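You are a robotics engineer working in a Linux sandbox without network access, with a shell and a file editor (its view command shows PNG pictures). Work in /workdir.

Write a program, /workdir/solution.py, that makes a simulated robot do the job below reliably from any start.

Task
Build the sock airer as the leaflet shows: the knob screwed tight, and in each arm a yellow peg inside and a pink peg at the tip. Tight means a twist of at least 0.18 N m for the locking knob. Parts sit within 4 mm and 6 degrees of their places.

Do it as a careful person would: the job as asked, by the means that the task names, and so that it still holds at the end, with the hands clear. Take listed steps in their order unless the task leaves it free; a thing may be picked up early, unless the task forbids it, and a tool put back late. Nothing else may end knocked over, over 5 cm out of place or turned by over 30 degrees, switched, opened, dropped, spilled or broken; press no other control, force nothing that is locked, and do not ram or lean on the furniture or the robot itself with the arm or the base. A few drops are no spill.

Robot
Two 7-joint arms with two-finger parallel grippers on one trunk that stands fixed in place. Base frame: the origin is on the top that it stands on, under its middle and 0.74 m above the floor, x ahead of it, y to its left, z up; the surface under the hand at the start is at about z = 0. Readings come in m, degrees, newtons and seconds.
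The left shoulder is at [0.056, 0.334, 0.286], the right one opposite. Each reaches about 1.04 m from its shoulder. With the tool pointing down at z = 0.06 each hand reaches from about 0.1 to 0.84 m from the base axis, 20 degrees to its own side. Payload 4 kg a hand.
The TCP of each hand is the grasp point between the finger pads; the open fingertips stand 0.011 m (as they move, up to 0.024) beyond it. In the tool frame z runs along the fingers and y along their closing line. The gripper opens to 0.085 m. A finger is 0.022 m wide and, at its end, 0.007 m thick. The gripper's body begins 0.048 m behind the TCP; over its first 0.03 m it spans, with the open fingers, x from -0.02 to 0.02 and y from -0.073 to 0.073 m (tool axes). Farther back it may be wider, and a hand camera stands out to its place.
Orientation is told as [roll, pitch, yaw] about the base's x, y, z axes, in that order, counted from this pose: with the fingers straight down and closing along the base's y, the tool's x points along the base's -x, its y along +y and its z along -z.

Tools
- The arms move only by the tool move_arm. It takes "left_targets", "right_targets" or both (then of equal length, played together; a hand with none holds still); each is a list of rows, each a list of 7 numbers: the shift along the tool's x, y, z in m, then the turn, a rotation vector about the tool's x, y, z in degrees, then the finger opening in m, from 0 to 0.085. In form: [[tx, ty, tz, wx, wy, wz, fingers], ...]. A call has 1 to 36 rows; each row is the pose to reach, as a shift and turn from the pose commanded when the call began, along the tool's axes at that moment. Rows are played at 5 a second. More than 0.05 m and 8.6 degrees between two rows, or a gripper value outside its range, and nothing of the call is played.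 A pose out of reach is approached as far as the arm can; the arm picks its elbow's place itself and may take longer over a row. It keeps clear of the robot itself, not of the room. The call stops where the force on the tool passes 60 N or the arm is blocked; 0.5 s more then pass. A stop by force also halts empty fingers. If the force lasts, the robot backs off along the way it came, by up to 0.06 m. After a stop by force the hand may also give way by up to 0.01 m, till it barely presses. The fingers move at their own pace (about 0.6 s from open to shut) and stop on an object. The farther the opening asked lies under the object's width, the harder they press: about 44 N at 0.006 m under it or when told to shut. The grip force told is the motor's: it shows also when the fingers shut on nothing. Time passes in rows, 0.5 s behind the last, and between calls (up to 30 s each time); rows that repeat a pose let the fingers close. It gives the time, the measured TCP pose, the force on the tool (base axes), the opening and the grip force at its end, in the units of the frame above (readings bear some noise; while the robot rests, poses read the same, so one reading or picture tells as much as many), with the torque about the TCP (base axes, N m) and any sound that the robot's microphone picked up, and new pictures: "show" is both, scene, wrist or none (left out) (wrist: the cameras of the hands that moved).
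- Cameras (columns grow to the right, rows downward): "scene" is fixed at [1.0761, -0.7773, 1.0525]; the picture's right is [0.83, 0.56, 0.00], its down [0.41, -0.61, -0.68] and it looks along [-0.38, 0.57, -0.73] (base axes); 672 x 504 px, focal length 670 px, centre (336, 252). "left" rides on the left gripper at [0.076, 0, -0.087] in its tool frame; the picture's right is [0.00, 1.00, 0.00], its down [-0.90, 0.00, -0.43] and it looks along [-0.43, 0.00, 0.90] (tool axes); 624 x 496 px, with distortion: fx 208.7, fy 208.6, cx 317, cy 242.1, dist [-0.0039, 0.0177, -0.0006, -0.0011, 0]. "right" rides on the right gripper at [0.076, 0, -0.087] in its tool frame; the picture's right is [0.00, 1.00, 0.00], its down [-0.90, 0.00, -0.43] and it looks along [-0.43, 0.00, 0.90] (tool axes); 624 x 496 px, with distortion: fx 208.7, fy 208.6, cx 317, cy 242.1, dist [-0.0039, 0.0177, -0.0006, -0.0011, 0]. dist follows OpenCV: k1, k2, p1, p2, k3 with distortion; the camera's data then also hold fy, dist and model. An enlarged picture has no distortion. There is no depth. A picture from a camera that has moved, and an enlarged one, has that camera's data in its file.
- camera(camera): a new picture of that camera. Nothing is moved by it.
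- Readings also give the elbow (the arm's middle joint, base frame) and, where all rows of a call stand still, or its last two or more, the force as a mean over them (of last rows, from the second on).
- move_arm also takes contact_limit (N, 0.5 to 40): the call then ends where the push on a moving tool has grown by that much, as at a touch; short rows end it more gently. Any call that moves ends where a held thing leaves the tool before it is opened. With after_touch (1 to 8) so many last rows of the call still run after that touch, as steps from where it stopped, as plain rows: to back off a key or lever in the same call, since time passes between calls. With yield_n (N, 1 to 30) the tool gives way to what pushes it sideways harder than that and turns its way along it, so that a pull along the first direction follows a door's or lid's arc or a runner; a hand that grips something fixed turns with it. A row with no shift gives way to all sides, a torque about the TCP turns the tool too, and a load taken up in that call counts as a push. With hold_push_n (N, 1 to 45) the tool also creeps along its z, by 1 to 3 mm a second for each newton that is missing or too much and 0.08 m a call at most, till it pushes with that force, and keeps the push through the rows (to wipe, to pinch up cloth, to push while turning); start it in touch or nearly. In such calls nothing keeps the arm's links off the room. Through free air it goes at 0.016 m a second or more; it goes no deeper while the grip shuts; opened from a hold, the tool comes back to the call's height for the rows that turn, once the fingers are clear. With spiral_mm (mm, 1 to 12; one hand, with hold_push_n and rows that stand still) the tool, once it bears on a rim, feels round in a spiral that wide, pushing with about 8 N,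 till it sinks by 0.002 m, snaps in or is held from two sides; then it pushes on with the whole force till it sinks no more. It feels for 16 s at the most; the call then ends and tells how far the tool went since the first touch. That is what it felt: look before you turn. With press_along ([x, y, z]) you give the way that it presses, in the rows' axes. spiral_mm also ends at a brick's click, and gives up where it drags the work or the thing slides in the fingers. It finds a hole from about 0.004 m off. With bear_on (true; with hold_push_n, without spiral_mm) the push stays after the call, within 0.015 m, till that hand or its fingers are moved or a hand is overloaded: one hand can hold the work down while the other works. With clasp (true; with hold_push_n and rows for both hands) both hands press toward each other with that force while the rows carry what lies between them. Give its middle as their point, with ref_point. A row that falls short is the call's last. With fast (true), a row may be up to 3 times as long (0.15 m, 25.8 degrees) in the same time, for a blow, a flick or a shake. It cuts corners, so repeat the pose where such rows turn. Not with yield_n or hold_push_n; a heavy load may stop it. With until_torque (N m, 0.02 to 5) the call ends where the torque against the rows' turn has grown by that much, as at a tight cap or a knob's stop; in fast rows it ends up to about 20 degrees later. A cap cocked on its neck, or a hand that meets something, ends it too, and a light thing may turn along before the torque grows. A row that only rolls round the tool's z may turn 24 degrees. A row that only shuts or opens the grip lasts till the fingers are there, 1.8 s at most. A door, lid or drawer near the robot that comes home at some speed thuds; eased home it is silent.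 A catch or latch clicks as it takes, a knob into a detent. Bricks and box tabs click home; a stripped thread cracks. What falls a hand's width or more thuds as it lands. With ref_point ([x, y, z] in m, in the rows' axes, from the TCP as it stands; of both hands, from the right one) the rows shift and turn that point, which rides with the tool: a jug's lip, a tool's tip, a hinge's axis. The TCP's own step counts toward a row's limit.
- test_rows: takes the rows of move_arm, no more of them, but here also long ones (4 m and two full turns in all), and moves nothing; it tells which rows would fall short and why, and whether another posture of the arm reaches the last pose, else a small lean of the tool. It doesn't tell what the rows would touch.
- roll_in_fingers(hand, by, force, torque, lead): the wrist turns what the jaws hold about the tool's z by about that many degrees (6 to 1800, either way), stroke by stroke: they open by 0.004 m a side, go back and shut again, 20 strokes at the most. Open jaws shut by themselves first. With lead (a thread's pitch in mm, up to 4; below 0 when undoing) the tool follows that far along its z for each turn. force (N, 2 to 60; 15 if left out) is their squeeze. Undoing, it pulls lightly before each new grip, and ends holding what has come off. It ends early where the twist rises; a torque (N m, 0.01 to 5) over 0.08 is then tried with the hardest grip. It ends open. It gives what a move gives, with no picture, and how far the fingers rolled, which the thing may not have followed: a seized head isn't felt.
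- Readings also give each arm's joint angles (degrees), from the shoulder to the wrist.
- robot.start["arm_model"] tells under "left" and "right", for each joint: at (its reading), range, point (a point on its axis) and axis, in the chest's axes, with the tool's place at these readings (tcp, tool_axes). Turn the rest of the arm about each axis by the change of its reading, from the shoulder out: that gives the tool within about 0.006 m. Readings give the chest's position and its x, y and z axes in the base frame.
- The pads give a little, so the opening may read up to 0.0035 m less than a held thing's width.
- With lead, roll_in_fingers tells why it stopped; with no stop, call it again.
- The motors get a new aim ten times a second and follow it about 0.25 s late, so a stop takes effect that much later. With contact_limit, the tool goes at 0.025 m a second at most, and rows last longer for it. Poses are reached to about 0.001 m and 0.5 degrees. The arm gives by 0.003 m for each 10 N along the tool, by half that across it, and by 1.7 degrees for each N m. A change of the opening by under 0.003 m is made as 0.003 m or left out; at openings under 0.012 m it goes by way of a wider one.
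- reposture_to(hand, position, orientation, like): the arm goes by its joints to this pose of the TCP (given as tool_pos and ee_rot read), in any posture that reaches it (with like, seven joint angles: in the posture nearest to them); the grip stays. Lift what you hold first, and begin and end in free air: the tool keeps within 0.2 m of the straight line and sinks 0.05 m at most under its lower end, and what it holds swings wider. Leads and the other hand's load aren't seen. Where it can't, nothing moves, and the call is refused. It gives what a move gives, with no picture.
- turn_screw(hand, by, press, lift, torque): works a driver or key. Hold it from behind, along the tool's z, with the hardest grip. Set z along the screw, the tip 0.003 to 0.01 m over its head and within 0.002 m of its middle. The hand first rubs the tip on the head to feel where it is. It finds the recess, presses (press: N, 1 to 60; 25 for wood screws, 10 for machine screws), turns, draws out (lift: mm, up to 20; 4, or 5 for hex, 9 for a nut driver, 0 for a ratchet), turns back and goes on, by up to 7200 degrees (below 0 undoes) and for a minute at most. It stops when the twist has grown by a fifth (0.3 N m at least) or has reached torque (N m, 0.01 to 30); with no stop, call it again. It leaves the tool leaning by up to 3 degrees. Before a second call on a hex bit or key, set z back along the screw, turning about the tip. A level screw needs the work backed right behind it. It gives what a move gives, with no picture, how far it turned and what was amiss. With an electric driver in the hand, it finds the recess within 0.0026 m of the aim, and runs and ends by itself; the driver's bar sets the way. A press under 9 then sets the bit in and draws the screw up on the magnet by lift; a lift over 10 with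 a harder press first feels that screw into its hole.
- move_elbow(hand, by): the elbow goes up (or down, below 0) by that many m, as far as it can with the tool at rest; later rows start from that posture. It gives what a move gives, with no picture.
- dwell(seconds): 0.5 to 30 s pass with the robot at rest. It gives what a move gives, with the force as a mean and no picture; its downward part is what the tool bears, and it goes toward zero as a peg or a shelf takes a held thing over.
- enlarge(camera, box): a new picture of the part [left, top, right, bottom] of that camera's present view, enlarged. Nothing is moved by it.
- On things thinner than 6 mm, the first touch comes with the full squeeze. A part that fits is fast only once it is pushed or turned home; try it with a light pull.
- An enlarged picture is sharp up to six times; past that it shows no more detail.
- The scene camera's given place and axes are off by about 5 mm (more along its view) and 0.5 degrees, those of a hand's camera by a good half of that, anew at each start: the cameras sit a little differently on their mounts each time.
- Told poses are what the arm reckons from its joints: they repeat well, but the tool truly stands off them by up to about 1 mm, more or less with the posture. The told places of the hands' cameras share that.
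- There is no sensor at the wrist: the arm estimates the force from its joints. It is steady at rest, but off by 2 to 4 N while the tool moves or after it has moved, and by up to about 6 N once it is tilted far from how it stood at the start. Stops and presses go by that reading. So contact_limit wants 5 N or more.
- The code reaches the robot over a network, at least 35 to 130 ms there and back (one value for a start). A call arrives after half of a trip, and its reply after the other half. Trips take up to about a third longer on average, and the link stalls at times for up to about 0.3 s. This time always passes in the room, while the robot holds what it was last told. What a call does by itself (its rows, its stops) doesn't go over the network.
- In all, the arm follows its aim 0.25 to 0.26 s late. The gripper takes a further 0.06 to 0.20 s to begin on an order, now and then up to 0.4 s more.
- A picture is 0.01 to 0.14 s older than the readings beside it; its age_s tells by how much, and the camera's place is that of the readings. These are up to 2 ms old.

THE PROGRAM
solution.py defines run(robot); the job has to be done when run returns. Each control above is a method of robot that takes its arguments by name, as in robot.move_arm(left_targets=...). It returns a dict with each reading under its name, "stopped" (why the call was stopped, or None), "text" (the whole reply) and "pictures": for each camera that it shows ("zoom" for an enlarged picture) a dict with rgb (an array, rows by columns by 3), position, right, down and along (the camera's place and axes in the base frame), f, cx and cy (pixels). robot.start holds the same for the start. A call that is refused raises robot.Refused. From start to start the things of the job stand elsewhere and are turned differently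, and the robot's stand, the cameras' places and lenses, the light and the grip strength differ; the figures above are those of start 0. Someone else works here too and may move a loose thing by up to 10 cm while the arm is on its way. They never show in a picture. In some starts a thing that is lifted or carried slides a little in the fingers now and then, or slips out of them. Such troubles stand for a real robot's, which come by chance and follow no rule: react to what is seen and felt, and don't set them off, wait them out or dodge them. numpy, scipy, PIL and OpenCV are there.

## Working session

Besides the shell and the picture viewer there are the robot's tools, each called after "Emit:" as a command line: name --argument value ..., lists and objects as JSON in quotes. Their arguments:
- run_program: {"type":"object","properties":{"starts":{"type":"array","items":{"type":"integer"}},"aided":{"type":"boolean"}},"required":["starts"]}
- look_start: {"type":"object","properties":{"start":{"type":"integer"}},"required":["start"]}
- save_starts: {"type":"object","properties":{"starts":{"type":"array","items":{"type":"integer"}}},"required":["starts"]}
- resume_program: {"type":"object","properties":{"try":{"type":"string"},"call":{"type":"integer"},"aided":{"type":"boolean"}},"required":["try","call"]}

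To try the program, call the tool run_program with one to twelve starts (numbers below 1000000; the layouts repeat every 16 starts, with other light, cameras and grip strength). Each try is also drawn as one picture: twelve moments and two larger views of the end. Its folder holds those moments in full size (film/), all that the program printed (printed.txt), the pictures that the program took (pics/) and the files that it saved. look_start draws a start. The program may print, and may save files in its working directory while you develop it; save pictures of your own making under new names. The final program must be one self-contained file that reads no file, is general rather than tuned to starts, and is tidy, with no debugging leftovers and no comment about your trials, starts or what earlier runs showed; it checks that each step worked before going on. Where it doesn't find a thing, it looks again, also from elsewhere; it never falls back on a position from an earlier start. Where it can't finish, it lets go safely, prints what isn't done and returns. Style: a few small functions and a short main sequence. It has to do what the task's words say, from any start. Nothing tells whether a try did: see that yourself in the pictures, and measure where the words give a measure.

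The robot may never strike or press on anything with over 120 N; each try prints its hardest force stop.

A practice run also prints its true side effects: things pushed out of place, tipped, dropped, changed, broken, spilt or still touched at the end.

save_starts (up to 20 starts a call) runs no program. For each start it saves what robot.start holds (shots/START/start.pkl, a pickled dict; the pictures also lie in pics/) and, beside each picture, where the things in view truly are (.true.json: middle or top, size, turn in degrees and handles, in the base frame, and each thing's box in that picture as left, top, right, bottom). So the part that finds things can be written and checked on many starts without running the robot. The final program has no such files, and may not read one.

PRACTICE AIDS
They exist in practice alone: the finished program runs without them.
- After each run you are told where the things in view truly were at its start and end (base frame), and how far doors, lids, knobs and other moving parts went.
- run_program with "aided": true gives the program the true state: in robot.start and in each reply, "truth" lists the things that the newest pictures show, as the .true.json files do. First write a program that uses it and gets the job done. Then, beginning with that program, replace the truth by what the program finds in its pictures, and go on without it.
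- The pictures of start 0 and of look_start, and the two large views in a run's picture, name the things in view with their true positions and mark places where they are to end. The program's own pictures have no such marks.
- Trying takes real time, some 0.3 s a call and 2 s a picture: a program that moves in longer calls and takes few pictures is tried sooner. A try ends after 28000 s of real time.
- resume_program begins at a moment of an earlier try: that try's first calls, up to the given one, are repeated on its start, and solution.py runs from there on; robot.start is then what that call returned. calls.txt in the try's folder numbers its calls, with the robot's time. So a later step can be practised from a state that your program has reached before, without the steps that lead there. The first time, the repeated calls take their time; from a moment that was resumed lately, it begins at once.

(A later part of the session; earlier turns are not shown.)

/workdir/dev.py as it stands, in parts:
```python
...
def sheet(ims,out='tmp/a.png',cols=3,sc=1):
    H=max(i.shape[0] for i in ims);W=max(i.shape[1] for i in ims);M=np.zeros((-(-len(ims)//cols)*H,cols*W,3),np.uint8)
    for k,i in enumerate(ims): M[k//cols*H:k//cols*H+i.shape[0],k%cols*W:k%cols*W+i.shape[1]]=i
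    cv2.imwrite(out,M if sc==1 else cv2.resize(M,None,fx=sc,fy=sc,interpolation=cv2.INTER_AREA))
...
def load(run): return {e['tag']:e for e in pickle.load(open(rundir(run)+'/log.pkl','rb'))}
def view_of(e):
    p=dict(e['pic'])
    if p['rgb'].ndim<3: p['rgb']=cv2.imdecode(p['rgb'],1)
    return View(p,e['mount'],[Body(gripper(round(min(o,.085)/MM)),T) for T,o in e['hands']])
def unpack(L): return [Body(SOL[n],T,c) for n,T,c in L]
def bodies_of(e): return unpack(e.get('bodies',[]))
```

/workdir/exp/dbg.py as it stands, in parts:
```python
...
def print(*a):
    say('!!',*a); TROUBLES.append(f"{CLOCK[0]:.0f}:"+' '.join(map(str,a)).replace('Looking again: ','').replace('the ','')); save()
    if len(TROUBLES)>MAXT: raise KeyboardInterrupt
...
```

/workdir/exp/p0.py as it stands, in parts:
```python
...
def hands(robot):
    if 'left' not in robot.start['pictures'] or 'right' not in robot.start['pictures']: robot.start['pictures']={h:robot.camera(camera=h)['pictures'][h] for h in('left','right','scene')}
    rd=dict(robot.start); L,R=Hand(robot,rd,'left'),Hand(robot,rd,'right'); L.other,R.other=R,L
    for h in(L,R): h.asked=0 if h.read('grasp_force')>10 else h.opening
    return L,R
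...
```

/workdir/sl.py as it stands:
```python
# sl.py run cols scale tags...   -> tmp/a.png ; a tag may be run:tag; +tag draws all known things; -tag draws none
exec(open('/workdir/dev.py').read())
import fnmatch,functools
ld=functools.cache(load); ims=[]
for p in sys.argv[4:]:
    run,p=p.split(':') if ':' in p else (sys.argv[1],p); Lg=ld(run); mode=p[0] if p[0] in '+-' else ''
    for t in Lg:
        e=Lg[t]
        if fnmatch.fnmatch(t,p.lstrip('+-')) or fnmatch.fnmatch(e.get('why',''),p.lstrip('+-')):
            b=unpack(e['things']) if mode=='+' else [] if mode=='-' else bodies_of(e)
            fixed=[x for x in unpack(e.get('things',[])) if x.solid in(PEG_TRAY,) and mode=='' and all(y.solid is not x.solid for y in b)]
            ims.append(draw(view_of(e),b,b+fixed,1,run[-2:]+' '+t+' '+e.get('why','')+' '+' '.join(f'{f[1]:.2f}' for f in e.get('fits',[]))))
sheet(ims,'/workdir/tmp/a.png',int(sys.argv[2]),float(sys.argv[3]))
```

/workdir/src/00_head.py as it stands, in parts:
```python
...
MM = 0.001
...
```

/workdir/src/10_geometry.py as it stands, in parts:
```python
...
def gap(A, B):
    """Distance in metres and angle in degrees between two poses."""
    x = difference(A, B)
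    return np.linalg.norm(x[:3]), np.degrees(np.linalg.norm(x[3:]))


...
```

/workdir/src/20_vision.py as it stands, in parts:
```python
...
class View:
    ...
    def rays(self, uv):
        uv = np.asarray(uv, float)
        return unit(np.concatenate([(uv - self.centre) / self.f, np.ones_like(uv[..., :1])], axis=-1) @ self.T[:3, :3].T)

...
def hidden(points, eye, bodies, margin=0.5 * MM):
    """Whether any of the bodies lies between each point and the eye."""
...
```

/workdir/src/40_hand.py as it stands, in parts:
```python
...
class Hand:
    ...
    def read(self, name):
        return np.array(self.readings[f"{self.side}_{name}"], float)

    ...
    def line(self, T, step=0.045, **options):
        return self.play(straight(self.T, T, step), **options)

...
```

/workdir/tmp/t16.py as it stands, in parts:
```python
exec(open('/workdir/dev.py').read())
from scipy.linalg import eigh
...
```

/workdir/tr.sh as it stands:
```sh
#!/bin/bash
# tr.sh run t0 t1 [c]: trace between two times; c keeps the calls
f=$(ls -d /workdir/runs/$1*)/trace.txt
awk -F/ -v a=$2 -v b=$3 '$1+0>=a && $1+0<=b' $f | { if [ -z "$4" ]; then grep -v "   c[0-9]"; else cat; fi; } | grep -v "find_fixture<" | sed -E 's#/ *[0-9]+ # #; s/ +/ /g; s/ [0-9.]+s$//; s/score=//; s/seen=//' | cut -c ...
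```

View /workdir/tmp/a.png

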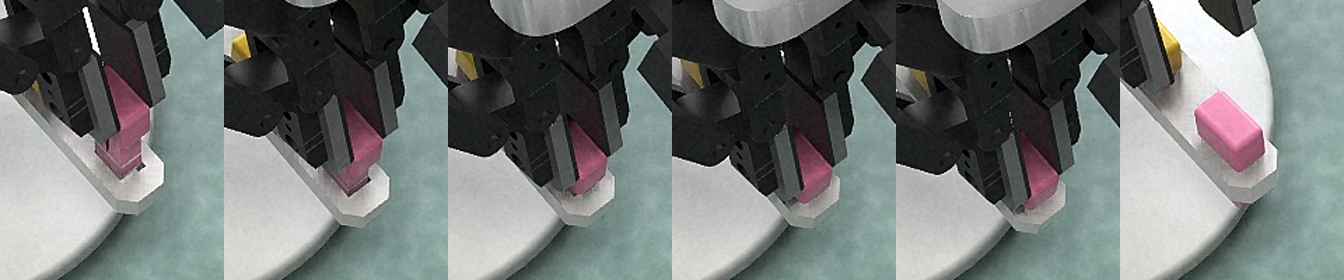

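```bash
cd /workdir && ./tr.sh 017_start53 128 140 c | grep " c[0-9]" | cut -c1-110; ./tr.sh 017_start53 164 178 c | grep " c[0-9]" | cut -c1-110; ./tr.sh 017_start53 678 690 c | grep " c[0-9]" | cut -c1-110
```

```text
 128.0 c78 l 1 trim<enter p=[ 473.4 -140.6 164.5] F=[-1.5 0.5 1.4] op=61.6 
 129.6 c79 l 5 enter<insert p=[ 473.9 -140.9 156.4] F=[-1. 1. 1.9] op=61.6 
 131.1 c80 l 1 push<insert p=[ 473.8 -140.8 136.3] F=[-0.5 2.5 6.7] op=61.6 
 131.9 c81 l 1 push<insert p=[ 473.9 -140.8 136.2] F=[-2.3 3.5 10.6] op=61.6 
 133.1 c83 l 1 leave_in_seat<insert p=[ 473.9 -140.8 136.2] F=[-1.6 2.5 7. ] op=61.6 
 134.5 c84 l 1 fingers<let_go p=[ 473.9 -140.8 136.1] F=[-0.6 1.2 3.2] op=76.7 
 135.5 c85 l 2 let_go<leave_in_seat p=[ 473.7 -140.9 193.3] F=[ 0.3 -1.9 1.6] op=76.7 
 164.8 c105 r 1 trim<enter p=[ 530.7 -100. 178.7] F=[ 1. 0.2 -0.6] op=19.3 
 165.6 c106 r 1 trim<enter p=[530.5 -99.6 177.5] F=[ 0.6 -1.1 0.4] op=19.3 
 167.0 c107 r 4 enter<insert p=[530.6 -99.6 169.6] F=[0.2 0.7 0.7] op=19.3 
 168.3 c108 r 1 push<insert p=[531.4 -99.1 154.3] F=[0.5 0.3 4.1] op=19.3 
 169.1 c109 r 1 push<insert p=[531.4 -99.2 154.2] F=[0.2 1.1 7.2] op=19.3 
 170.2 c111 r 1 leave_in_seat<insert p=[531.6 -99.1 154.1] F=[-0.6 -0.2 4.5] op=19.3 
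 171.6 c112 r 1 fingers<let_go p=[531.4 -99.1 153.9] F=[-0.4 -0.4 0.2] op=33.3 
 172.8 c113 r 2 let_go<leave_in_seat p=[530. -99.6 212.6] F=[ 2.1 -0.1 -0.6] op=33.3 
 176.4 c116 r 12 travel<go p=[ 630.3 -401.3 112.7] F=[1.1 0.7 0.2] op=33.3 [-12. 47. -11. 73. 10. 62. 84.] 
 177.7 c118 r 1 trim<grip p=[ 628.2 -401.8 76.2] F=[ 0.1 0.7 -0.9] op=33.3 
 678.9 c382 l 5 enter<insert p=[ 413.6 -182.1 197.5] F=[-1. 0.6 3.7] op=12.0 
 680.7 c383 l 1 push<insert p=[ 414.2 -182.1 171.3] F=[-2. -0.8 7.4] op=12.0 
 681.5 c384 l 1 push<insert p=[ 414.2 -182.5 167.3] F=[-2.3 -0.1 6.9] op=12.0 
 682.7 c386 l 1 leave_in_seat<insert p=[ 414.3 -182.6 167.7] F=[-1.9 0.6 5.3] op=12.0 
 683.9 c387 l 1 fingers<let_go p=[ 413.9 -181.9 166.2] F=[-1.6 -2. 2.4] op=25.5 
 685.0 c388 l 2 let_go<leave_in_seat p=[ 415.9 -182. 226.9] F=[-2.2 -1.5 1.2] op=25.5 
 689.2 c391 l 14 travel<go p=[614.5 128.8 126.4] F=[-0.6 -1.5 3. ] op=25.5 [ 10. 49. -21. 69. 18. 65. 58.] 
```

```bash
cd /workdir && ./tr.sh 017_start50 186 226 c | cut -c1-150 | tail -22; echo; ./tr.sh 017_start50 470 500 c | cut -c1-150; ./tr.sh 017_start50 771 794 | cut -c1-150
```

```text
 209.2 c145 r 2 let_go<leave_in_seat p=[613.9 -41. 212.7] F=[ 0.3 -0.6 -1.6] op=33.2 
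 209.2 >> inspect right arm
 209.2 fit v57 measure_seat<inspect blueHUB p=[ 582.1 -103.6 105.6] yaw=2.3 tilt=1.9 0.85 339 d=[-0.4 0.2 1. -1.1 1.5 -0.6]
 209.2 fit v58 inspect<leave_in_seat ARM p=[593.3 -82.2 131.1] yaw=62.3 tilt=4.8 0.88 327 d=[-0.1 0.7 0.4 -3.7 3.1 -0. ]
 209.2 << inspect home True
 209.2 >> pick_up arm
 209.2 plan pickup {'cost': 0.079, 'part': array([ 416., -435., 28.]), 'hand': 'right', 'grasp': ((1, 0, 1), 19), 'opening': 33}
 213.3 c148 r 14 travel<go p=[ 415.5 -387.4 109.2] F=[ 1. -0.8 0.4] op=33.2 [-23. 26. -18. 118. 12. 38. 88.] 
 213.3 idn v59 measure_loose<pick_up arm p=[ 415. -434.8 28. ] yaw=90.1 tilt=0.2 0.97 300 d=[-0.8 0.6 -0.3 0.1 -0.2 -0.1]
 213.3 plan pickup {'cost': 0.039, 'part': array([ 415., -435., 28.]), 'hand': 'right', 'grasp': ((1, 0, 1), 19), 'opening': 33}
 214.4 c150 r 1 trim<grip p=[ 414.7 -388.3 76.8] F=[-0.5 0.3 -0.1] op=33.2 
 215.3 c151 r 1 trim<grip p=[ 414.5 -388.2 76.9] F=[ 0.5 -0.8 0.9] op=33.2 
 216.1 c152 r 1 trim<grip p=[ 415.7 -387.7 76. ] F=[ 0.2 -1.2 2. ] op=33.2 
 217.8 c153 r 1 grip<pick_up p=[ 414.4 -387.8 51.8] F=[0.7 0.2 0.7] op=33.2 
 218.6 c154 r 1 trim<grip p=[ 414.5 -388. 52. ] F=[ 0.5 0.4 -0.3] op=33.2 
 219.4 c155 r 1 trim<grip p=[ 415.5 -387.2 50.7] F=[-0.6 0.1 -0.9] op=33.2 
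 220.3 c156 r 1 trim<grip p=[ 414.5 -387.9 51.9] F=[-0.3 -1.1 0. ] op=33.2 
 221.6 c157 r 1 fingers<grip p=[ 414.8 -388.2 51.9] F=[-0.2 -1.1 0. ] op=0.0 
 222.8 c158 r 1 fingers<grip p=[ 414.8 -388.2 51.9] F=[-0.6 -0.8 -0.1] op=32.9 
 223.9 c159 r 2 grip<pick_up p=[ 414.1 -388.2 111.9] F=[-0.2 -0.5 -1.7] op=32.9 
 223.9 !! Looking again: the fingers did not get the part.
 223.9 >> take_stock 

 470.6 c347 r 2 pick_up<next_step p=[452. 253.7 75.3] F=[-0.7 0.9 -2.6] op=33.5 
 471.7 c348 r 2 pick_up<next_step p=[438.6 247.7 133.8] F=[ 1.4 1. -3.5] op=33.5 
 471.7 fit v121 measure_held<deliver blueKNOB p=[442.9 249.8 101.7] yaw=-2.4 tilt=0.2 0.71 265 d=[ 0.5 -0.1 -0.1 -0.1 -0.1 0. ]
 471.7 >> insert right 
 475.6 c350 r 14 travel<go p=[ 557.8 -129.4 209.5] F=[ 0.5 0.3 -0.9] op=33.5 [ 5. 28. -23. 93. 11. 47. 2.] 
 475.6 fit v122 measure_held<insert blueKNOB p=[ 561.2 -126.7 177.3] yaw=2.7 tilt=0.2 0.71 263 d=[-0.6 0.2 -0. -0. 0.1 -0.2]
 475.6 fit v123 measure_seat<insert STAND p=[ 581.6 -103.4 0.1] yaw=2.8 tilt=0.0 0.88 216 d=[-1.1 0.1 0.1 -0. -0. -0. ]
 477.1 c353 r 1 insert<deliver p=[ 578.9 -105.6 210. ] F=[-0.1 -1.1 -1.1] op=33.5 
 477.1 >> enter right 
 478.5 c354 r 1 enter<insert p=[ 577.3 -106. 191.6] F=[ 0.2 -0.5 -0.2] op=33.5 
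 479.3 c355 r 1 trim<enter p=[ 579. -105.9 189.5] F=[-0.2 -0.6 -0.8] op=33.5 
 480.1 c356 r 1 trim<enter p=[ 577.8 -106.8 188.1] F=[0.3 0. 0.2] op=33.5 
 481.0 c357 r 1 trim<enter p=[ 577.9 -104.9 189.7] F=[-0.3 -1.1 -1.5] op=33.5 
 482.6 c358 r 5 enter<insert p=[ 578. -106.1 180.6] F=[0.6 2.6 0.4] op=33.5 
 482.6 << enter True
 482.6 >> push right 
 483.5 c359 r 1 push<insert p=[ 578. -106.2 180.5] F=[-2.3 3.3 3.6] op=33.5 
 483.5 << push 0.0009599999999999999
 483.5 fit v124 measure_held<insert blueKNOB p=[ 581.9 -103.5 148.3] yaw=2.8 tilt=0.1 0.70 265 d=[ 0.2 -0.2 -0.1 -0.6 0.3 0. ]
 483.5 >> leave_in_seat right 
 484.6 c361 r 1 leave_in_seat<insert p=[ 578. -106.2 180.5] F=[-2.3 3.2 3.8] op=33.5 
 485.7 c362 r 1 fingers<let_go p=[ 578.5 -106.8 179.7] F=[-0.1 0.5 -0.5] op=48.4 
 486.8 c363 r 2 let_go<leave_in_seat p=[ 564.4 -115.8 238.3] F=[ 1.1 0.4 -1.7] op=48.4 
 486.8 >> inspect right locking knob
 486.8 fit v125 measure_seat<inspect STAND p=[ 582. -103.5 -0. ] yaw=2.8 tilt=0.1 0.87 274 d=[ 0.3 -0.2 -0. 0.1 -0.1 -0. ]
 486.8 fit v126 inspect<leave_in_seat blueKNOB p=[ 582. -103.4 148.3] yaw=2.7 tilt=0.0 0.79 287 d=[ 0.2 0.2 0. -0. 0. -0. ]
 486.8 << inspect home False
 486.8 >> drive_home locking knob
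 488.5 c366 r 2 travel<go p=[ 583. -103. 240.9] F=[-0.4 -0.6 -1.4] op=48.4 
 488.5 >> inspect right locking knob
 488.5 fit v127 measure_seat<inspect STAND p=[ 581.7 -103.5 -0. ] yaw=2.8 tilt=0.1 0.90 72 d=[-0. 0.1 -0. 0.1 -0.1 0. ]
 488.5 fit v128 inspect<drive_home blueKNOB p=[ 582. -103.3 148.6] yaw=2.6 tilt=0.1 0.78 320 d=[ 0.4 0.3 0.3 0. 0.1 -0.1]
 488.5 << inspect home False
 490.1 c369 r 1 trim<drive_home p=[ 581.2 -103.6 201.4] F=[-0.4 -0.5 -1.6] op=48.4 
 490.9 c370 r 1 trim<drive_home p=[ 582. -103. 201.9] F=[-0.2 -1.1 -1.4] op=48.4 
 491.8 c371 r 1 trim<drive_home p=[ 582.3 -102.9 201.4] F=[ 0.4 0.5 -0.4] op=48.4 
 493.2 c372 r 1 drive_home<next_step p=[ 582.4 -103.7 181.2] F=[-0.3 0. 1. ] op=48.4 
 493.2 >> screw right
 771.7 >> inspect right yellow peg
 771.7 fit v146 measure_seat<inspect ARM p=[ 604.1 -102.6 130.6] yaw=5.0 tilt=0.6 0.91 245 d=[-0.8 0.1 0. 0. -0.6 1.5]
 771.7 fit v147 inspect<leave_in_seat yellowPEG p=[654. -98.2 146.8] yaw=4.5 tilt=0.0 0.62 75 d=[ 0.2 0.1 -0.4 0. 0. -0.4]
 771.7 fit v147 inspect<leave_in_seat yellowPEG p=[654.2 -98.2 146.2] yaw=4.5 tilt=0.3 0.62 75 d=[ 0.5 0.1 5.6 -0.2 0.1 -0.5]
 771.7 fit v147 inspect<leave_in_seat yellowPEG p=[653.8 -98.2 147.2] yaw=4.6 tilt=0.3 0.61 75 d=[ 0. 0.1 -4.4 0.2 0.3 -0.4]
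 771.7 fit v147 inspect<leave_in_seat yellowPEG p=[653.7 -97.9 164.2] yaw=6.1 tilt=0.7 0.30 89 d=[-0.1 0.3 1.6 0.7 0.1 1.1]
 771.7 fit v147 inspect<leave_in_seat yellowPEG p=[653.2 -98. 164.8] yaw=5.8 tilt=0.7 0.30 90 d=[-0.5 0.2 -8.8 0.6 0.3 0.8]
 771.7 << inspect home False
 771.7 >> drive_home yellow peg
 774.7 >> inspect right yellow peg
 774.7 fit v148 measure_seat<inspect ARM p=[ 605. -102.5 130.8] yaw=5.1 tilt=0.2 0.91 186 d=[ 1. 0.1 0.2 0. -0.2 0.1]
 774.7 fit v149 inspect<drive_home yellowPEG p=[657.1 -97.9 143.9] yaw=5.4 tilt=3.1 0.55 70 d=[ 2.4 0.1 -2.4 -0.5 3.1 0.3]
 774.7 fit v149 inspect<drive_home yellowPEG p=[656. -98.3 135.2] yaw=5.6 tilt=0.5 0.55 57 d=[ 1.3 -0.3 -5.4 0.1 0.5 0.5]
 774.7 fit v149 inspect<drive_home yellowPEG p=[657.5 -97.9 144.9] yaw=5.3 tilt=2.4 0.58 70 d=[ 2.8 0.1 -6.7 -0.6 2.3 0.2]
 774.7 fit v149 inspect<drive_home yellowPEG p=[657.9 -98.2 145.9] yaw=5.3 tilt=2.2 0.59 71 d=[ 3.2 -0.2 -16.7 -2. 1.1 0.2]
 774.7 fit v149 inspect<drive_home yellowPEG p=[658. -98.2 146.6] yaw=5.3 tilt=2.7 0.59 70 d=[ 3.3 -0.2 -27. -2.1 1.7 0.2]
 774.7 << inspect home False
 778.0 >> push right 
 780.0 << push 0.00594
 781.0 >> inspect right yellow peg
 781.0 fit v150 measure_seat<inspect ARM p=[ 604.7 -102.3 130.7] yaw=5.1 tilt=0.1 0.91 175 d=[-0.4 0.1 0.1 0. -0.1 0. ]
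 781.0 fit v151 inspect<drive_home yellowPEG p=[656.7 -98. 124.7] yaw=5.1 tilt=0.0 0.00 0 d=[ 2.4 -0.2 -21.1 0. 0. 0. ]
 781.0 fit v151 inspect<drive_home yellowPEG p=[656.8 -98. 119.4] yaw=5.1 tilt=0.0 0.00 0 d=[ 2.4 -0.2 -21.2 0. 0. 0. ]
 781.0 fit v151 inspect<drive_home yellowPEG p=[ 656.8 -100.5 130.8] yaw=5.1 tilt=0.0 0.00 0 d=[ 2.5 -2.7 -20.8 0. 0. 0. ]
 781.0 fit v151 inspect<drive_home yellowPEG p=[656.8 -98.5 146.5] yaw=5.8 tilt=2.2 0.30 72 d=[ 2.4 -0.6 -16.1 -2.2 0. 0.7]
 781.0 fit v151 inspect<drive_home yellowPEG p=[656.5 -98.5 148. ] yaw=5.7 tilt=2.1 0.27 72 d=[ 2.2 -0.6 -25.6 -2.1 0.4 0.6]
 785.3 fit v152 measure_seat<inspect ARM p=[ 604.8 -102.4 130.8] yaw=5.1 tilt=0.2 0.77 328 d=[ 0.2 -0.1 0.2 0.1 -0.1 -0. ]
 785.3 fit v153 inspect<drive_home yellowPEG p=[657.9 -98.2 136. ] yaw=5.0 tilt=0.0 0.08 71 d=[ 3.4 -0.3 -9.8 -0. -0. -0.1]
 785.3 fit v153 inspect<drive_home yellowPEG p=[657.9 -98.1 135. ] yaw=5.3 tilt=0.2 0.08 71 d=[ 3.5 -0.2 -5.6 0. -0.2 0.2]
 785.3 fit v153 inspect<drive_home yellowPEG p=[657.8 -98.2 142.9] yaw=2.4 tilt=2.2 0.13 100 d=[ 3.4 -0.2 -8.7 -0. 2.2 -2.7]
 785.3 fit v153 inspect<drive_home yellowPEG p=[660.4 -98. 162.9] yaw=5.1 tilt=1.7 0.11 100 d=[ 6. -0. 0.3 -0. 1.7 -0. ]
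 785.3 fit v153 inspect<drive_home yellowPEG p=[650.5 -97.8 182.4] yaw=5.1 tilt=0.5 0.06 87 d=[-4. 0.2 8.8 0.4 0.3 -0. ]
 793.1 fit v154 measure_seat<inspect ARM p=[ 604.7 -101.9 131. ] yaw=5.2 tilt=0.1 0.80 278 d=[-0.1 0.5 0.4 0.1 -0. 0.1]
 793.1 fit v155 inspect<drive_home yellowPEG p=[655.1 -96.2 145.7] yaw=5.4 tilt=1.0 0.19 79 d=[ 0.7 1.2 -0.2 -0.6 0.8 0.2]
 793.1 fit v155 inspect<drive_home yellowPEG p=[655.2 -96.2 145.5] yaw=5.4 tilt=1.0 0.19 79 d=[ 0.9 1.2 4.9 -0.7 0.7 0.2]
 793.1 fit v155 inspect<drive_home yellowPEG p=[655. -96.1 145.9] yaw=5.4 tilt=1.0 0.19 79 d=[ 0.6 1.3 -5.7 -0.6 0.8 0.2]
 793.1 fit v155 inspect<drive_home yellowPEG p=[656.8 -92.7 153.8] yaw=5.6 tilt=0.7 0.22 99 d=[ 2.4 4.7 -8.8 0.5 -0.5 0.4]
 793.1 fit v155 inspect<drive_home yellowPEG p=[656.4 -94. 178.4] yaw=5.6 tilt=0.9 0.15 115 d=[2. 3.4 4.8 0. 0.9 0.4]
 793.1 !! Looking again: the yellow peg is not in its seat.
 793.1 >> take_stock 
```

```bash
cd /workdir && python3 sl.py 017_start50 4 0.55 v143 v144 v145 v147 v149 v151 v153 v155; ./tr.sh 017_start50 794 860 | grep "yellow" | cut -c1-150 | head -12; ./tr.sh 017_start50 1050 1076 c | cut -c1-190 | tail -12
```

```text
 818.0 >> survey yellow peg
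 829.1 idn v164 explore<survey yellow peg p=[570.3 173.1 38. ] yaw=89.7 tilt=0.1 0.96 74
 829.1 idn v165 explore<survey yellow peg p=[570.5 261.2 38. ] yaw=89.5 tilt=0.1 0.97 85
 829.1 idn v166 explore<survey yellow peg p=[615.5 217. 38. ] yaw=89.7 tilt=0.2 0.94 85
 829.1 idn v167 explore<survey yellow peg p=[617.5 263.4 30. ] yaw=0.0 tilt=0.0 0.00 0
 829.1 idn v168 explore<survey yellow peg p=[615.3 129. 38. ] yaw=89.7 tilt=0.2 0.98 79
 842.6 idn v176 explore<survey yellow peg p=[669.5 -96.4 151. ] yaw=-173.8 tilt=79.3 0.85 154
 842.6 >> pick_up yellow peg
 850.8 idn v177 measure_loose<pick_up yellow peg p=[570.1 173.1 37.9] yaw=90.3 tilt=0.3 0.86 71 d=[-0.1 0.1 -0.1 -0.2 0. 0.6]
1064.3 c660 r 6 travel<go p=[526. 134.2 140.3] F=[-1.4 1. 0. ] op=21.7 [ 42. 49. 9. 65. -25. 60. -113.] 
1065.3 c661 r 1 trim<grip p=[525.3 145.4 107.8] F=[ 0.3 -0.8 -0.6] op=21.7 
1066.2 c662 r 1 trim<grip p=[525.2 145.2 107.7] F=[ 0.1 -0.9 -0.5] op=21.7 
1068.6 c663 r 1 grip<pick_up p=[524.3 152. 84. ] F=[ 0.7 0.6 -0.6] op=21.7 
1069.5 c664 r 1 trim<grip p=[524.4 153. 83.8] F=[-0.4 0. -1.9] op=21.7 
1070.3 c665 r 1 trim<grip p=[524.9 152.3 83.6] F=[-0.5 0.3 -2.1] op=21.7 
1071.2 c666 r 1 trim<grip p=[524.4 153. 82.6] F=[-0.3 0.1 0.1] op=21.7 
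1072.4 c667 r 1 fingers<grip p=[523.9 152. 82.5] F=[-0.5 -0.1 -0.2] op=0.0 
1073.6 c668 r 1 fingers<grip p=[523.7 152.2 83.4] F=[ 0.4 -0.2 -1.5] op=22.0 
1075.4 c669 r 2 grip<pick_up p=[524.5 135.4 140.1] F=[ 1.1 0.5 -1.1] op=22.0 
1075.4 !! Looking again: the fingers did not get the part.
1075.4 >> take_stock 
```

View /workdir/tmp/a.png

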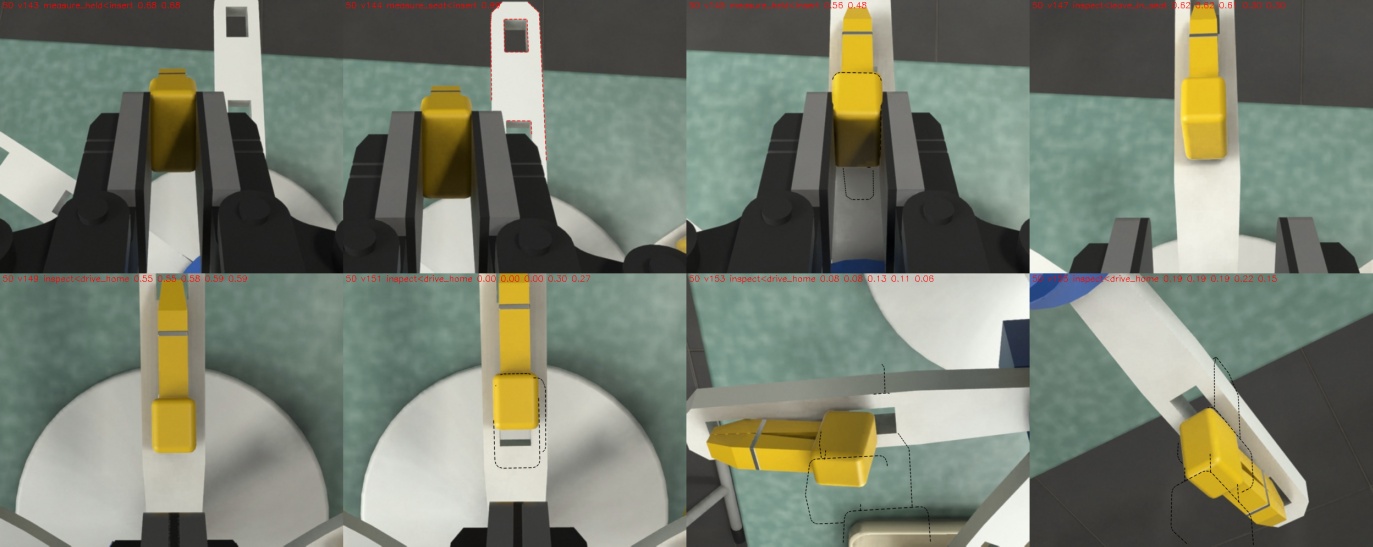

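```bash
cd /workdir && ./tr.sh 017_start50 1135 1149 c | cut -c1-220 | tail -9; echo; ./tr.sh 017_start50 1200 1224 c | cut -c1-260 | tail -22
```

```text
1141.8 c706 r 1 grip<pick_up p=[569.2 107.7 82.9] F=[ 0.1 -0.3 0.3] op=22.0 
1142.6 c707 r 1 trim<grip p=[568.7 107.9 84.4] F=[-0.5 0. -0.7] op=22.0 
1143.4 c708 r 1 trim<grip p=[568.6 108. 84.2] F=[-0.2 0.1 -0.9] op=22.0 
1144.3 c709 r 1 trim<grip p=[568.5 108. 84.3] F=[ 0.4 -0.1 -0.8] op=22.0 
1145.5 c710 r 1 fingers<grip p=[568.5 108.1 84.3] F=[ 0.4 -0.1 -0.9] op=0.0 
1146.7 c711 r 1 fingers<grip p=[568.5 108.1 84.3] F=[ 0.5 0. -0.8] op=22.0 
1147.8 c712 r 2 grip<pick_up p=[569.5 90.1 142.2] F=[ 0.6 -0.4 -1.9] op=22.0 
1147.8 !! Looking again: the fingers did not get the part.
1147.8 >> take_stock 

1206.8 >> enter left 
1208.7 c755 l 1 enter<insert p=[ 467.1 -110.1 206.7] F=[ 0. -0.1 1.3] op=12.1 
1209.5 c756 l 1 trim<enter p=[ 467.6 -109.5 204.9] F=[ 0.4 -0.6 0.9] op=12.1 
1210.4 c757 l 1 trim<enter p=[ 467.6 -109.7 205.5] F=[ 1.3 -0.4 1.9] op=12.1 
1211.2 c758 l 1 trim<enter p=[ 467.6 -109.5 204.6] F=[ 0.2 -0.5 2.4] op=12.1 
1212.7 c759 l 4 enter<insert p=[ 467.7 -109.7 196.9] F=[-0.7 -0.2 1.9] op=12.1 
1212.7 << enter True
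1212.7 >> push left 
1214.5 c760 l 1 push<insert p=[ 467.2 -109.8 173.6] F=[-0.8 2. 9.5] op=12.1 
1215.4 c761 l 1 push<insert p=[ 467.1 -110.1 168.7] F=[-2.5 3.5 11.7] op=12.1 
1216.3 c762 l 1 push<insert p=[ 467. -110.1 168.7] F=[-2.8 2. 12.6] op=12.1 
1216.3 << push 0.0032099999999999993
1216.3 fit v251 measure_held<insert pinkPEG p=[ 467.6 -111.3 140.5] yaw=2.5 tilt=0.7 0.55 45 d=[ 0.6 -0.4 0.7 -0.4 0.3 -1. ]
1216.3 fit v251 measure_held<insert pinkPEG p=[ 465.1 -111.3 147.5] yaw=-1.3 tilt=43.6 0.65 55 d=[-1.9 -0.4 7.7 -3.1 43.8 -3.7]
1217.6 c764 l 2 insert<deliver p=[ 467.2 -107.8 224.5] F=[ 2.4 0. -11.5] op=12.1 
1219.9 c765 l 8 travel<go p=[ 482.1 -114.7 242.3] F=[-8. -1. 6.6] op=12.1 [ 89. 38. 38. 90. 25. 40. -84.] 
1219.9 !! Looking again: the left hand found no way to its goal.
1219.9 >> take_stock 
1223.0 c766 l 12 travel<go p=[479.4 335. 357.7] F=[ 1. 0.1 -14.4] op=12.1 [28. 15. 38. 82. -9. 84. 10.] 
1223.0 !! Looking again: the left hand found no way to its goal.
1223.0 >> take_stock 
1224.0 c767 l 1 travel<go p=[480.3 328.3 359.5] F=[ 1.8 0.7 -14. ] op=12.1 
```

```bash
cd /workdir && ./tr.sh 017_start50 1040 1140 | grep "measure_loose\|plan\|TRAY" | cut -c1-170; echo;  ./tr.sh 017_start48 700 1200 | grep -B4 "!!" | cut -c1-170; ./tr.sh 017_start48 262 273 c | cut -c1-200 | tail -6
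```

```text
1044.6 plan pickup {'cost': 2.362, 'part': array([525., 173., 38.]), 'hand': 'right', 'grasp': ((0, 15, -1), 12), 'opening': 26}
1049.7 idn v213 measure_loose<pick_up pink peg p=[523.4 165.5 54.9] yaw=-88.6 tilt=149.3 0.46 101 d=[ -1.8 -7.6 16.9 -149. -2. 2.8]
1049.7 plan handover None
1049.7 plan handover {'cost': 3.4, 'grasp': ((0, 0, -1), 12), 'opening': 32, 'release': 22}
1049.7 plan pickup {'cost': 8.826, 'part': array([523., 165., 55.]), 'hand': 'right', 'grasp': ((2, 165, -1), 8), 'opening': 22}
1058.4 idn v214 measure_loose<pick_up pink peg p=[523.1 172.2 38. ] yaw=90.7 tilt=0.1 0.95 73 d=[ -0.3 6.7 -17. 149.2 3.3 -2.2]
1058.4 plan pickup {'cost': 2.46, 'part': array([523., 172., 38.]), 'hand': 'right', 'grasp': ((0, 15, -1), 12), 'opening': 26}
1060.6 idn v215 measure_loose<pick_up pink peg p=[523.4 165.4 54.6] yaw=-87.6 tilt=148.1 0.54 92 d=[ 0.3 -6.8 16.6 -148. -4.3 1.7]
1060.6 plan handover None
1060.6 plan handover {'cost': 3.4, 'grasp': ((0, 0, -1), 12), 'opening': 32, 'release': 22}
1060.6 plan pickup {'cost': 8.866, 'part': array([523., 165., 55.]), 'hand': 'right', 'grasp': ((2, 165, -1), 8), 'opening': 22}
1110.8 fit v223 explore<survey PEG_TRAY p=[528.7 195.2 -0.3] yaw=-0.2 tilt=0.1 0.77 2512 d=[-1.5 -0.2 -0.3 0.1 -0. -0.1]
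1110.8 plan pickup {'cost': 2.879, 'part': array([568., 129., 38.]), 'hand': 'right', 'grasp': ((0, 15, -1), 12), 'opening': 26}
1123.0 idn v230 measure_loose<pick_up pink peg p=[568. 123.1 54.5] yaw=-88.3 tilt=146.3 0.56 85 d=[ -0.2 -5.9 16.5 -146.4 -2.6 2.6]
1123.0 plan handover None
1123.0 plan handover {'cost': 3.4, 'grasp': ((0, 0, -1), 12), 'opening': 32, 'release': 22}
1123.0 plan pickup {'cost': 9.145, 'part': array([568., 123., 55.]), 'hand': 'right', 'grasp': ((2, 165, -1), 8), 'opening': 22}
1130.4 idn v231 measure_loose<pick_up pink peg p=[568.1 128.1 37.9] yaw=90.8 tilt=0.2 0.95 73 d=[ 0.1 5. -16.6 146.1 3.7 -2.4]
1130.4 plan pickup {'cost': 2.684, 'part': array([568., 128., 38.]), 'hand': 'right', 'grasp': ((0, 15, -1), 12), 'opening': 26}
1132.8 idn v232 measure_loose<pick_up pink peg p=[568.1 121. 55.3] yaw=-90.7 tilt=148.3 0.44 118 d=[ -0.1 -7.1 17.3 -148.1 -0.6 1.2]
1132.8 plan handover None
1132.8 plan handover {'cost': 3.4, 'grasp': ((0, 0, -1), 12), 'opening': 32, 'release': 22}
1132.8 plan pickup {'cost': 8.769, 'part': array([568., 121., 55.]), 'hand': 'right', 'grasp': ((2, 165, -1), 8), 'opening': 22}

 719.6 idn v154 measure_loose<pick_up yellow peg p=[524.3 179.8 38. ] yaw=89.8 tilt=0.0 0.68 72 d=[ 0.2 1.2 -0. 0.1 0.5 0.1]
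 719.6 plan pickup {'cost': 2.477, 'part': array([524., 180., 38.]), 'hand': 'right', 'grasp': ((1, 345, -1), 21), 'opening': 35}
 731.5 fit v155 measure_held<deliver yellowPEG p=[508.8 178.9 134.9] yaw=90.1 tilt=2.7 0.25 71 d=[-0.2 -0.1 -1.4 0.5 3.1 0.4]
 731.5 fit v155 measure_held<deliver yellowPEG p=[508.9 178.9 136. ] yaw=89.5 tilt=4.5 0.28 69 d=[-0.1 -0.1 -0.3 1.2 4.9 -0.2]
 731.5 !! Looking again: the yellow peg is not seen well in the fingers.
--
 970.9 << inspect home True
 970.9 >> pick_up yellow peg
 970.9 plan pickup {'cost': 3.974, 'part': array([612., 97., 32.]), 'hand': 'left', 'grasp': ((0, 15, 1), 12), 'opening': 26}
 975.4 idn v233 measure_loose<pick_up yellow peg p=[611.5 96.8 33.3] yaw=-26.8 tilt=0.3 0.86 20 d=[-0.5 -0.2 0.9 -0.2 0.4 0.2]
 975.4 !! Looking again: the yellow peg is not where it was.
--
1005.6 idn v248 explore<survey pink peg p=[538.7 118.9 32.5] yaw=47.8 tilt=7.2 0.47 113
1005.6 >> pick_up yellow peg
1005.6 plan pickup {'cost': 4.056, 'part': array([612., 97., 33.]), 'hand': 'left', 'grasp': ((0, 15, 1), 12), 'opening': 26}
1014.9 idn v249 measure_loose<pick_up yellow peg p=[611.3 97. 33.7] yaw=-21.5 tilt=2.8 0.73 21 d=[-0.4 0.1 0.9 1.8 2.4 5.5]
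1014.9 !! Looking again: the yellow peg is not where it was.
--
1096.4 fit v276 review<mount_all yellowPEG p=[610. -75.9 140.4] yaw=125.1 tilt=0.7 0.98 90 d=[-0.1 0.3 -0.2 -0.3 0.7 0.1]
1096.4 >> pick_up pink peg
1096.4 plan pickup {'cost': 2.738, 'part': array([523., 222., 38.]), 'hand': 'right', 'grasp': ((0, 15, 1), 12), 'opening': 26}
1103.3 idn v277 measure_loose<pick_up pink peg p=[521.4 231.3 70.8] yaw=99.9 tilt=4.8 0.20 72 d=[-1.7 8.9 32.8 -3. 3.6 10.1]
1103.3 !! Looking again: the pink peg is not where it was.
--
1155.4 >> insert left 
1160.5 fit v294 measure_held<insert pinkPEG p=[615.8 -84. 210.5] yaw=-51.9 tilt=0.3 0.47 46 d=[-1. 0.5 -0. 0. -0.2 0.2]
1160.5 fit v294 measure_held<insert pinkPEG p=[618.7 -88.7 210.2] yaw=-50.2 tilt=36.2 0.73 50 d=[ 1.9 -4.2 -0.4 -28.8 -21.6 1.4]
1160.5 fit v295 measure_seat<insert ARM p=[578.9 -36.9 130.7] yaw=-52.1 tilt=0.1 0.97 73 d=[-1. -0.1 0.1 -0. -0. 0. ]
1160.5 !! Looking again: the pink peg has slid in the fingers.
 267.5 c204 r 1 trim<grip p=[ 406.6 -363.2 52. ] F=[ 0.2 -3.6 -0.3] op=32.9 
 268.6 c205 r 1 fingers<grip p=[ 406.5 -362.7 52. ] F=[ 2.3 -0.8 -1. ] op=18.9 
 271.0 c206 r 2 pick_up<next_step p=[ 405.7 -362.2 91.8] F=[ 2.7 -2.2 0.5] op=18.9 
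 272.1 c207 r 2 pick_up<next_step p=[ 405.7 -362.3 152.2] F=[ 2.6 -3.1 0. ] op=0.0 stopped in row 2 (right hand): the held thing left the tool; the commanded pose is now 
 272.1 !! Looking again: the part slipped out of the fingers.
 272.1 >> take_stock 
```

```bash
cd /workdir && python3 sl.py 017_start50 4 0.55 v213 v215 v230 v250 v251 017_start48:v155 017_start48:v233 017_start48:v277 017_start48:v294 017_start48:v295 017_start48:v248 017_start48:v154;  ./tr.sh 017_start48 1160 1260 | grep -v "survey\|explore" | cut -c1-150 | head -30
```

```text
1160.5 fit v294 measure_held<insert pinkPEG p=[615.8 -84. 210.5] yaw=-51.9 tilt=0.3 0.47 46 d=[-1. 0.5 -0. 0. -0.2 0.2]
1160.5 fit v294 measure_held<insert pinkPEG p=[618.7 -88.7 210.2] yaw=-50.2 tilt=36.2 0.73 50 d=[ 1.9 -4.2 -0.4 -28.8 -21.6 1.4]
1160.5 fit v295 measure_seat<insert ARM p=[578.9 -36.9 130.7] yaw=-52.1 tilt=0.1 0.97 73 d=[-1. -0.1 0.1 -0. -0. 0. ]
1160.5 !! Looking again: the pink peg has slid in the fingers.
1160.5 >> take_stock 
1178.8 fit v302 measure_held<deliver pinkPEG p=[421.3 539.9 332.5] yaw=30.1 tilt=0.4 0.81 52 d=[ 0.5 0.7 -0.6 -0.1 0.2 0. ]
1178.8 >> insert left 
1189.4 fit v303 measure_held<insert pinkPEG p=[622.8 115.5 210.7] yaw=-114.7 tilt=0.6 0.76 74 d=[-1.6 -0.3 0.7 0. -0.2 -0.3]
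1189.4 fit v304 measure_seat<insert ARM p=[573.9 2.3 131.1] yaw=66.1 tilt=0.3 0.97 181 d=[ 0.2 -0.8 0.5 0.3 -0.1 0.2]
1190.4 >> enter left 
1195.9 << enter True
1195.9 >> push left 
1198.5 << push 0.0016499999999999998
1198.5 fit v305 measure_held<insert pinkPEG p=[612.2 86.6 138.1] yaw=-114.0 tilt=0.7 0.76 26 d=[ 0.4 0.2 -0. -0.3 0.5 -0.1]
1198.5 >> leave_in_seat left 
1202.1 >> inspect left pink peg
1202.1 fit v306 measure_seat<inspect ARM p=[574. 1.8 131.1] yaw=66.1 tilt=0.3 0.98 127 d=[ 0.2 -0.4 0.5 0.2 -0.1 0. ]
1202.1 fit v307 inspect<leave_in_seat pinkPEG p=[610.9 85.1 148.1] yaw=-113.1 tilt=2.0 0.85 74 d=[-0.3 -0.6 9.4 1.6 -1.1 0.8]
1202.1 << inspect home False
1202.1 >> drive_home pink peg
1203.3 >> inspect left pink peg
1203.3 fit v308 measure_seat<inspect ARM p=[574.2 1.8 131.1] yaw=66.1 tilt=0.3 0.99 129 d=[ 0.2 0. 0.5 0.3 -0.1 -0. ]
1203.3 fit v309 inspect<drive_home pinkPEG p=[611.3 85.2 148. ] yaw=-113.0 tilt=2.4 0.88 73 d=[-0.2 -0.5 -0.1 1.9 -1.4 0.9]
1203.3 << inspect home False
1206.0 >> push left 
1207.8 << push 0.00147
1208.8 >> inspect left pink peg
1208.8 fit v310 measure_seat<inspect ARM p=[574.1 2. 130.9] yaw=66.1 tilt=0.1 0.99 130 d=[-0.1 0.2 0.3 0.1 -0.1 0. ]
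1208.8 fit v311 inspect<drive_home pinkPEG p=[611. 85.2 146.3] yaw=-112.6 tilt=1.9 0.86 74 d=[-0.2 -0.7 -1.7 1.8 -0.8 1.3]
1208.8 << inspect home False
```

View /workdir/tmp/a.png

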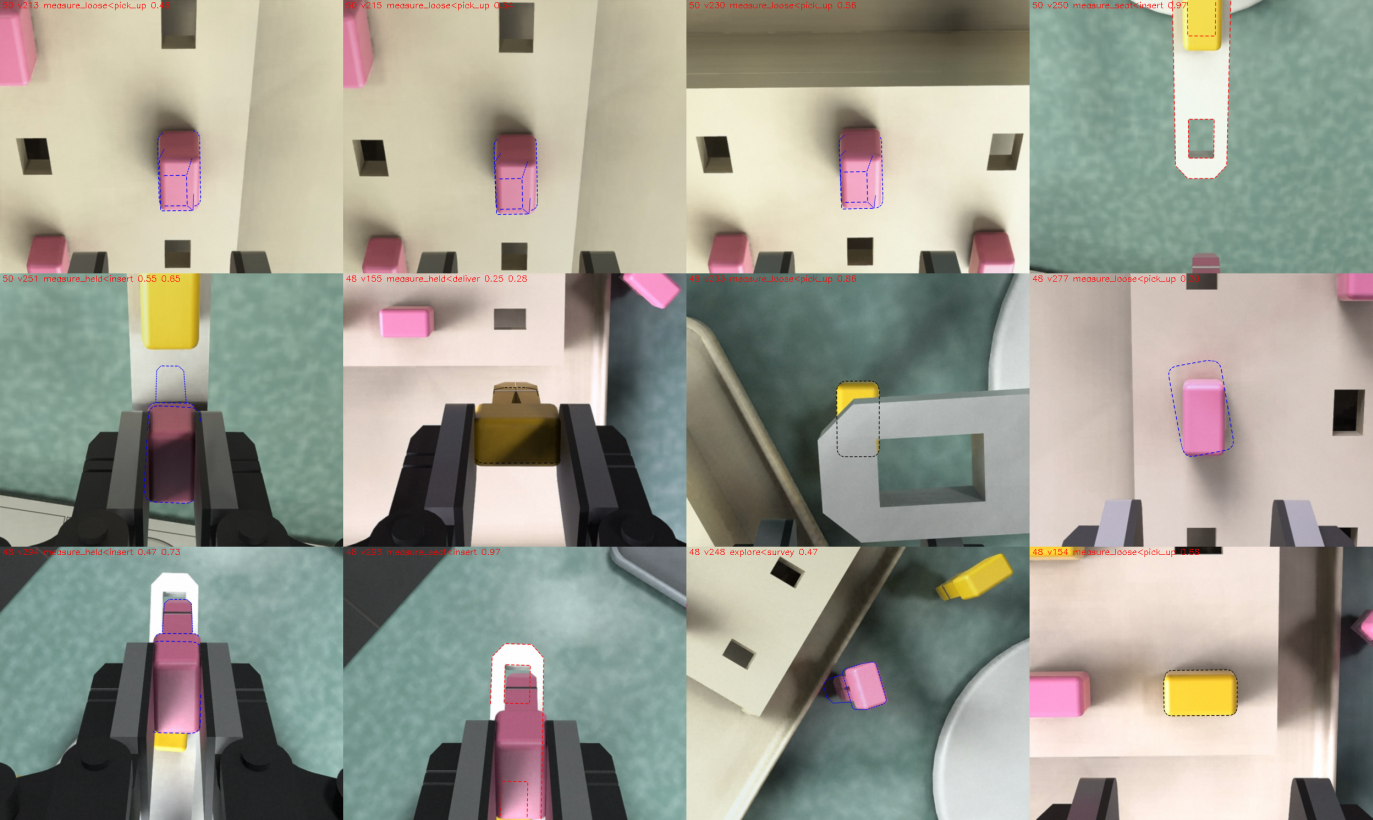

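```bash
cd /workdir && cat > tmp/t17.py <<'E'
exec(open('/workdir/dev.py').read())
import os
data=[]
for run in sorted(os.listdir('runs')):
    if run[:3] not in('012','016','017'): continue
    for t,e in load(run).items():
        if not e.get('fits'): continue
        k=int(np.argmax([f[1] for f in e['fits']])); b=bodies_of(e)[k]
        if b.solid is not PEG or e['fits'][k][1]<0.2 or 'review' in e['why']: continue
        if e['fits'][k][1]<0.6 and not(run=='017_start48' and t in('v155',)): continue
        v=view_of(e); uv=np.stack(np.meshgrid(np.arange(2,v.size[0],5),np.arange(2,v.size[1],5)),2).reshape(-1,2)
        far=v.eye+v.rays(uv)*(np.linalg.norm(b.middle-v.eye)+0.04)
        oth=[o for o in unpack(e.get('things',[])) if o.solid is PEG and gap(o.T,b.T)[0]>.01]
        ins=hidden(far,v.eye,[b],-0.8*MM); hand=hidden(v.eye+v.rays(uv)*(np.linalg.norm(b.middle-v.eye)+0.01),v.eye,v.hands[:1],1*MM)
        out=hidden(far,v.eye,[b],8*MM)&~hidden(far,v.eye,[b]+oth,1.2*MM)
        px=v.image[uv[:,1],uv[:,0]]
        if (ins&~hand).sum()>20 and e['why'][:7] not in('inspect',): data.append(dict(run=run,tag=t,side=e['side'],colour=b.colour,why=e['why'],ins=px[ins&~hand],out=px[out],all=px[::3]))
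pickle.dump(data,open('tmp/col.pkl','wb')); print(len(data))
E
time python3 tmp/t17.py; cat > tmp/t18.py <<'E'
exec(open('/workdir/dev.py').read())
D=pickle.load(open('tmp/col.pkl','rb'))
ims=[]
for colour in('yellow','pink'):
  for dark in (0,1):
    im=np.full((600,600,3),255,np.uint8)
    for part,col in(('out',(160,160,160)),('ins',(0,0,255))):
        p=np.vstack([d[part][::3] for d in D if d['colour']==colour]); p=p[(p.max(1)<110)==dark]
        r,g,b=(p/(p.max(1,keepdims=True)+12)).T; x=((r-g)*500+200).astype(int).clip(0,599); y=(400-(g-b)*450).astype(int).clip(0,599)
        H=np.zeros((600,600)); np.add.at(H,(y,x),1); H=cv2.GaussianBlur(H,(0,0),1); a=np.clip(np.log1p(H*2)/3,0,1)[...,None]
        im=(im*(1-a)+a*np.array(col if part=='ins' else (120,60,0))).astype(np.uint8)
    for k in range(-3,9): cv2.line(im,(200+50*k,0),(200+50*k,599),(200,200,200) if k else (0,0,0)); cv2.line(im,(0,400-45*k),(599,400-45*k),(200,200,200) if k else (0,0,0))
    cv2.putText(im,f'{colour} dark={dark} x=r-g y=g-b grid .1',(5,15),0,.5,(0,0,0)); ims.append(im)
sheet(ims,'tmp/a.png',2,0.9)
E
python3 tmp/t18.py
```

```text
544
real	0m30.542s
user	0m56.699s
sys	0m3.714s
```

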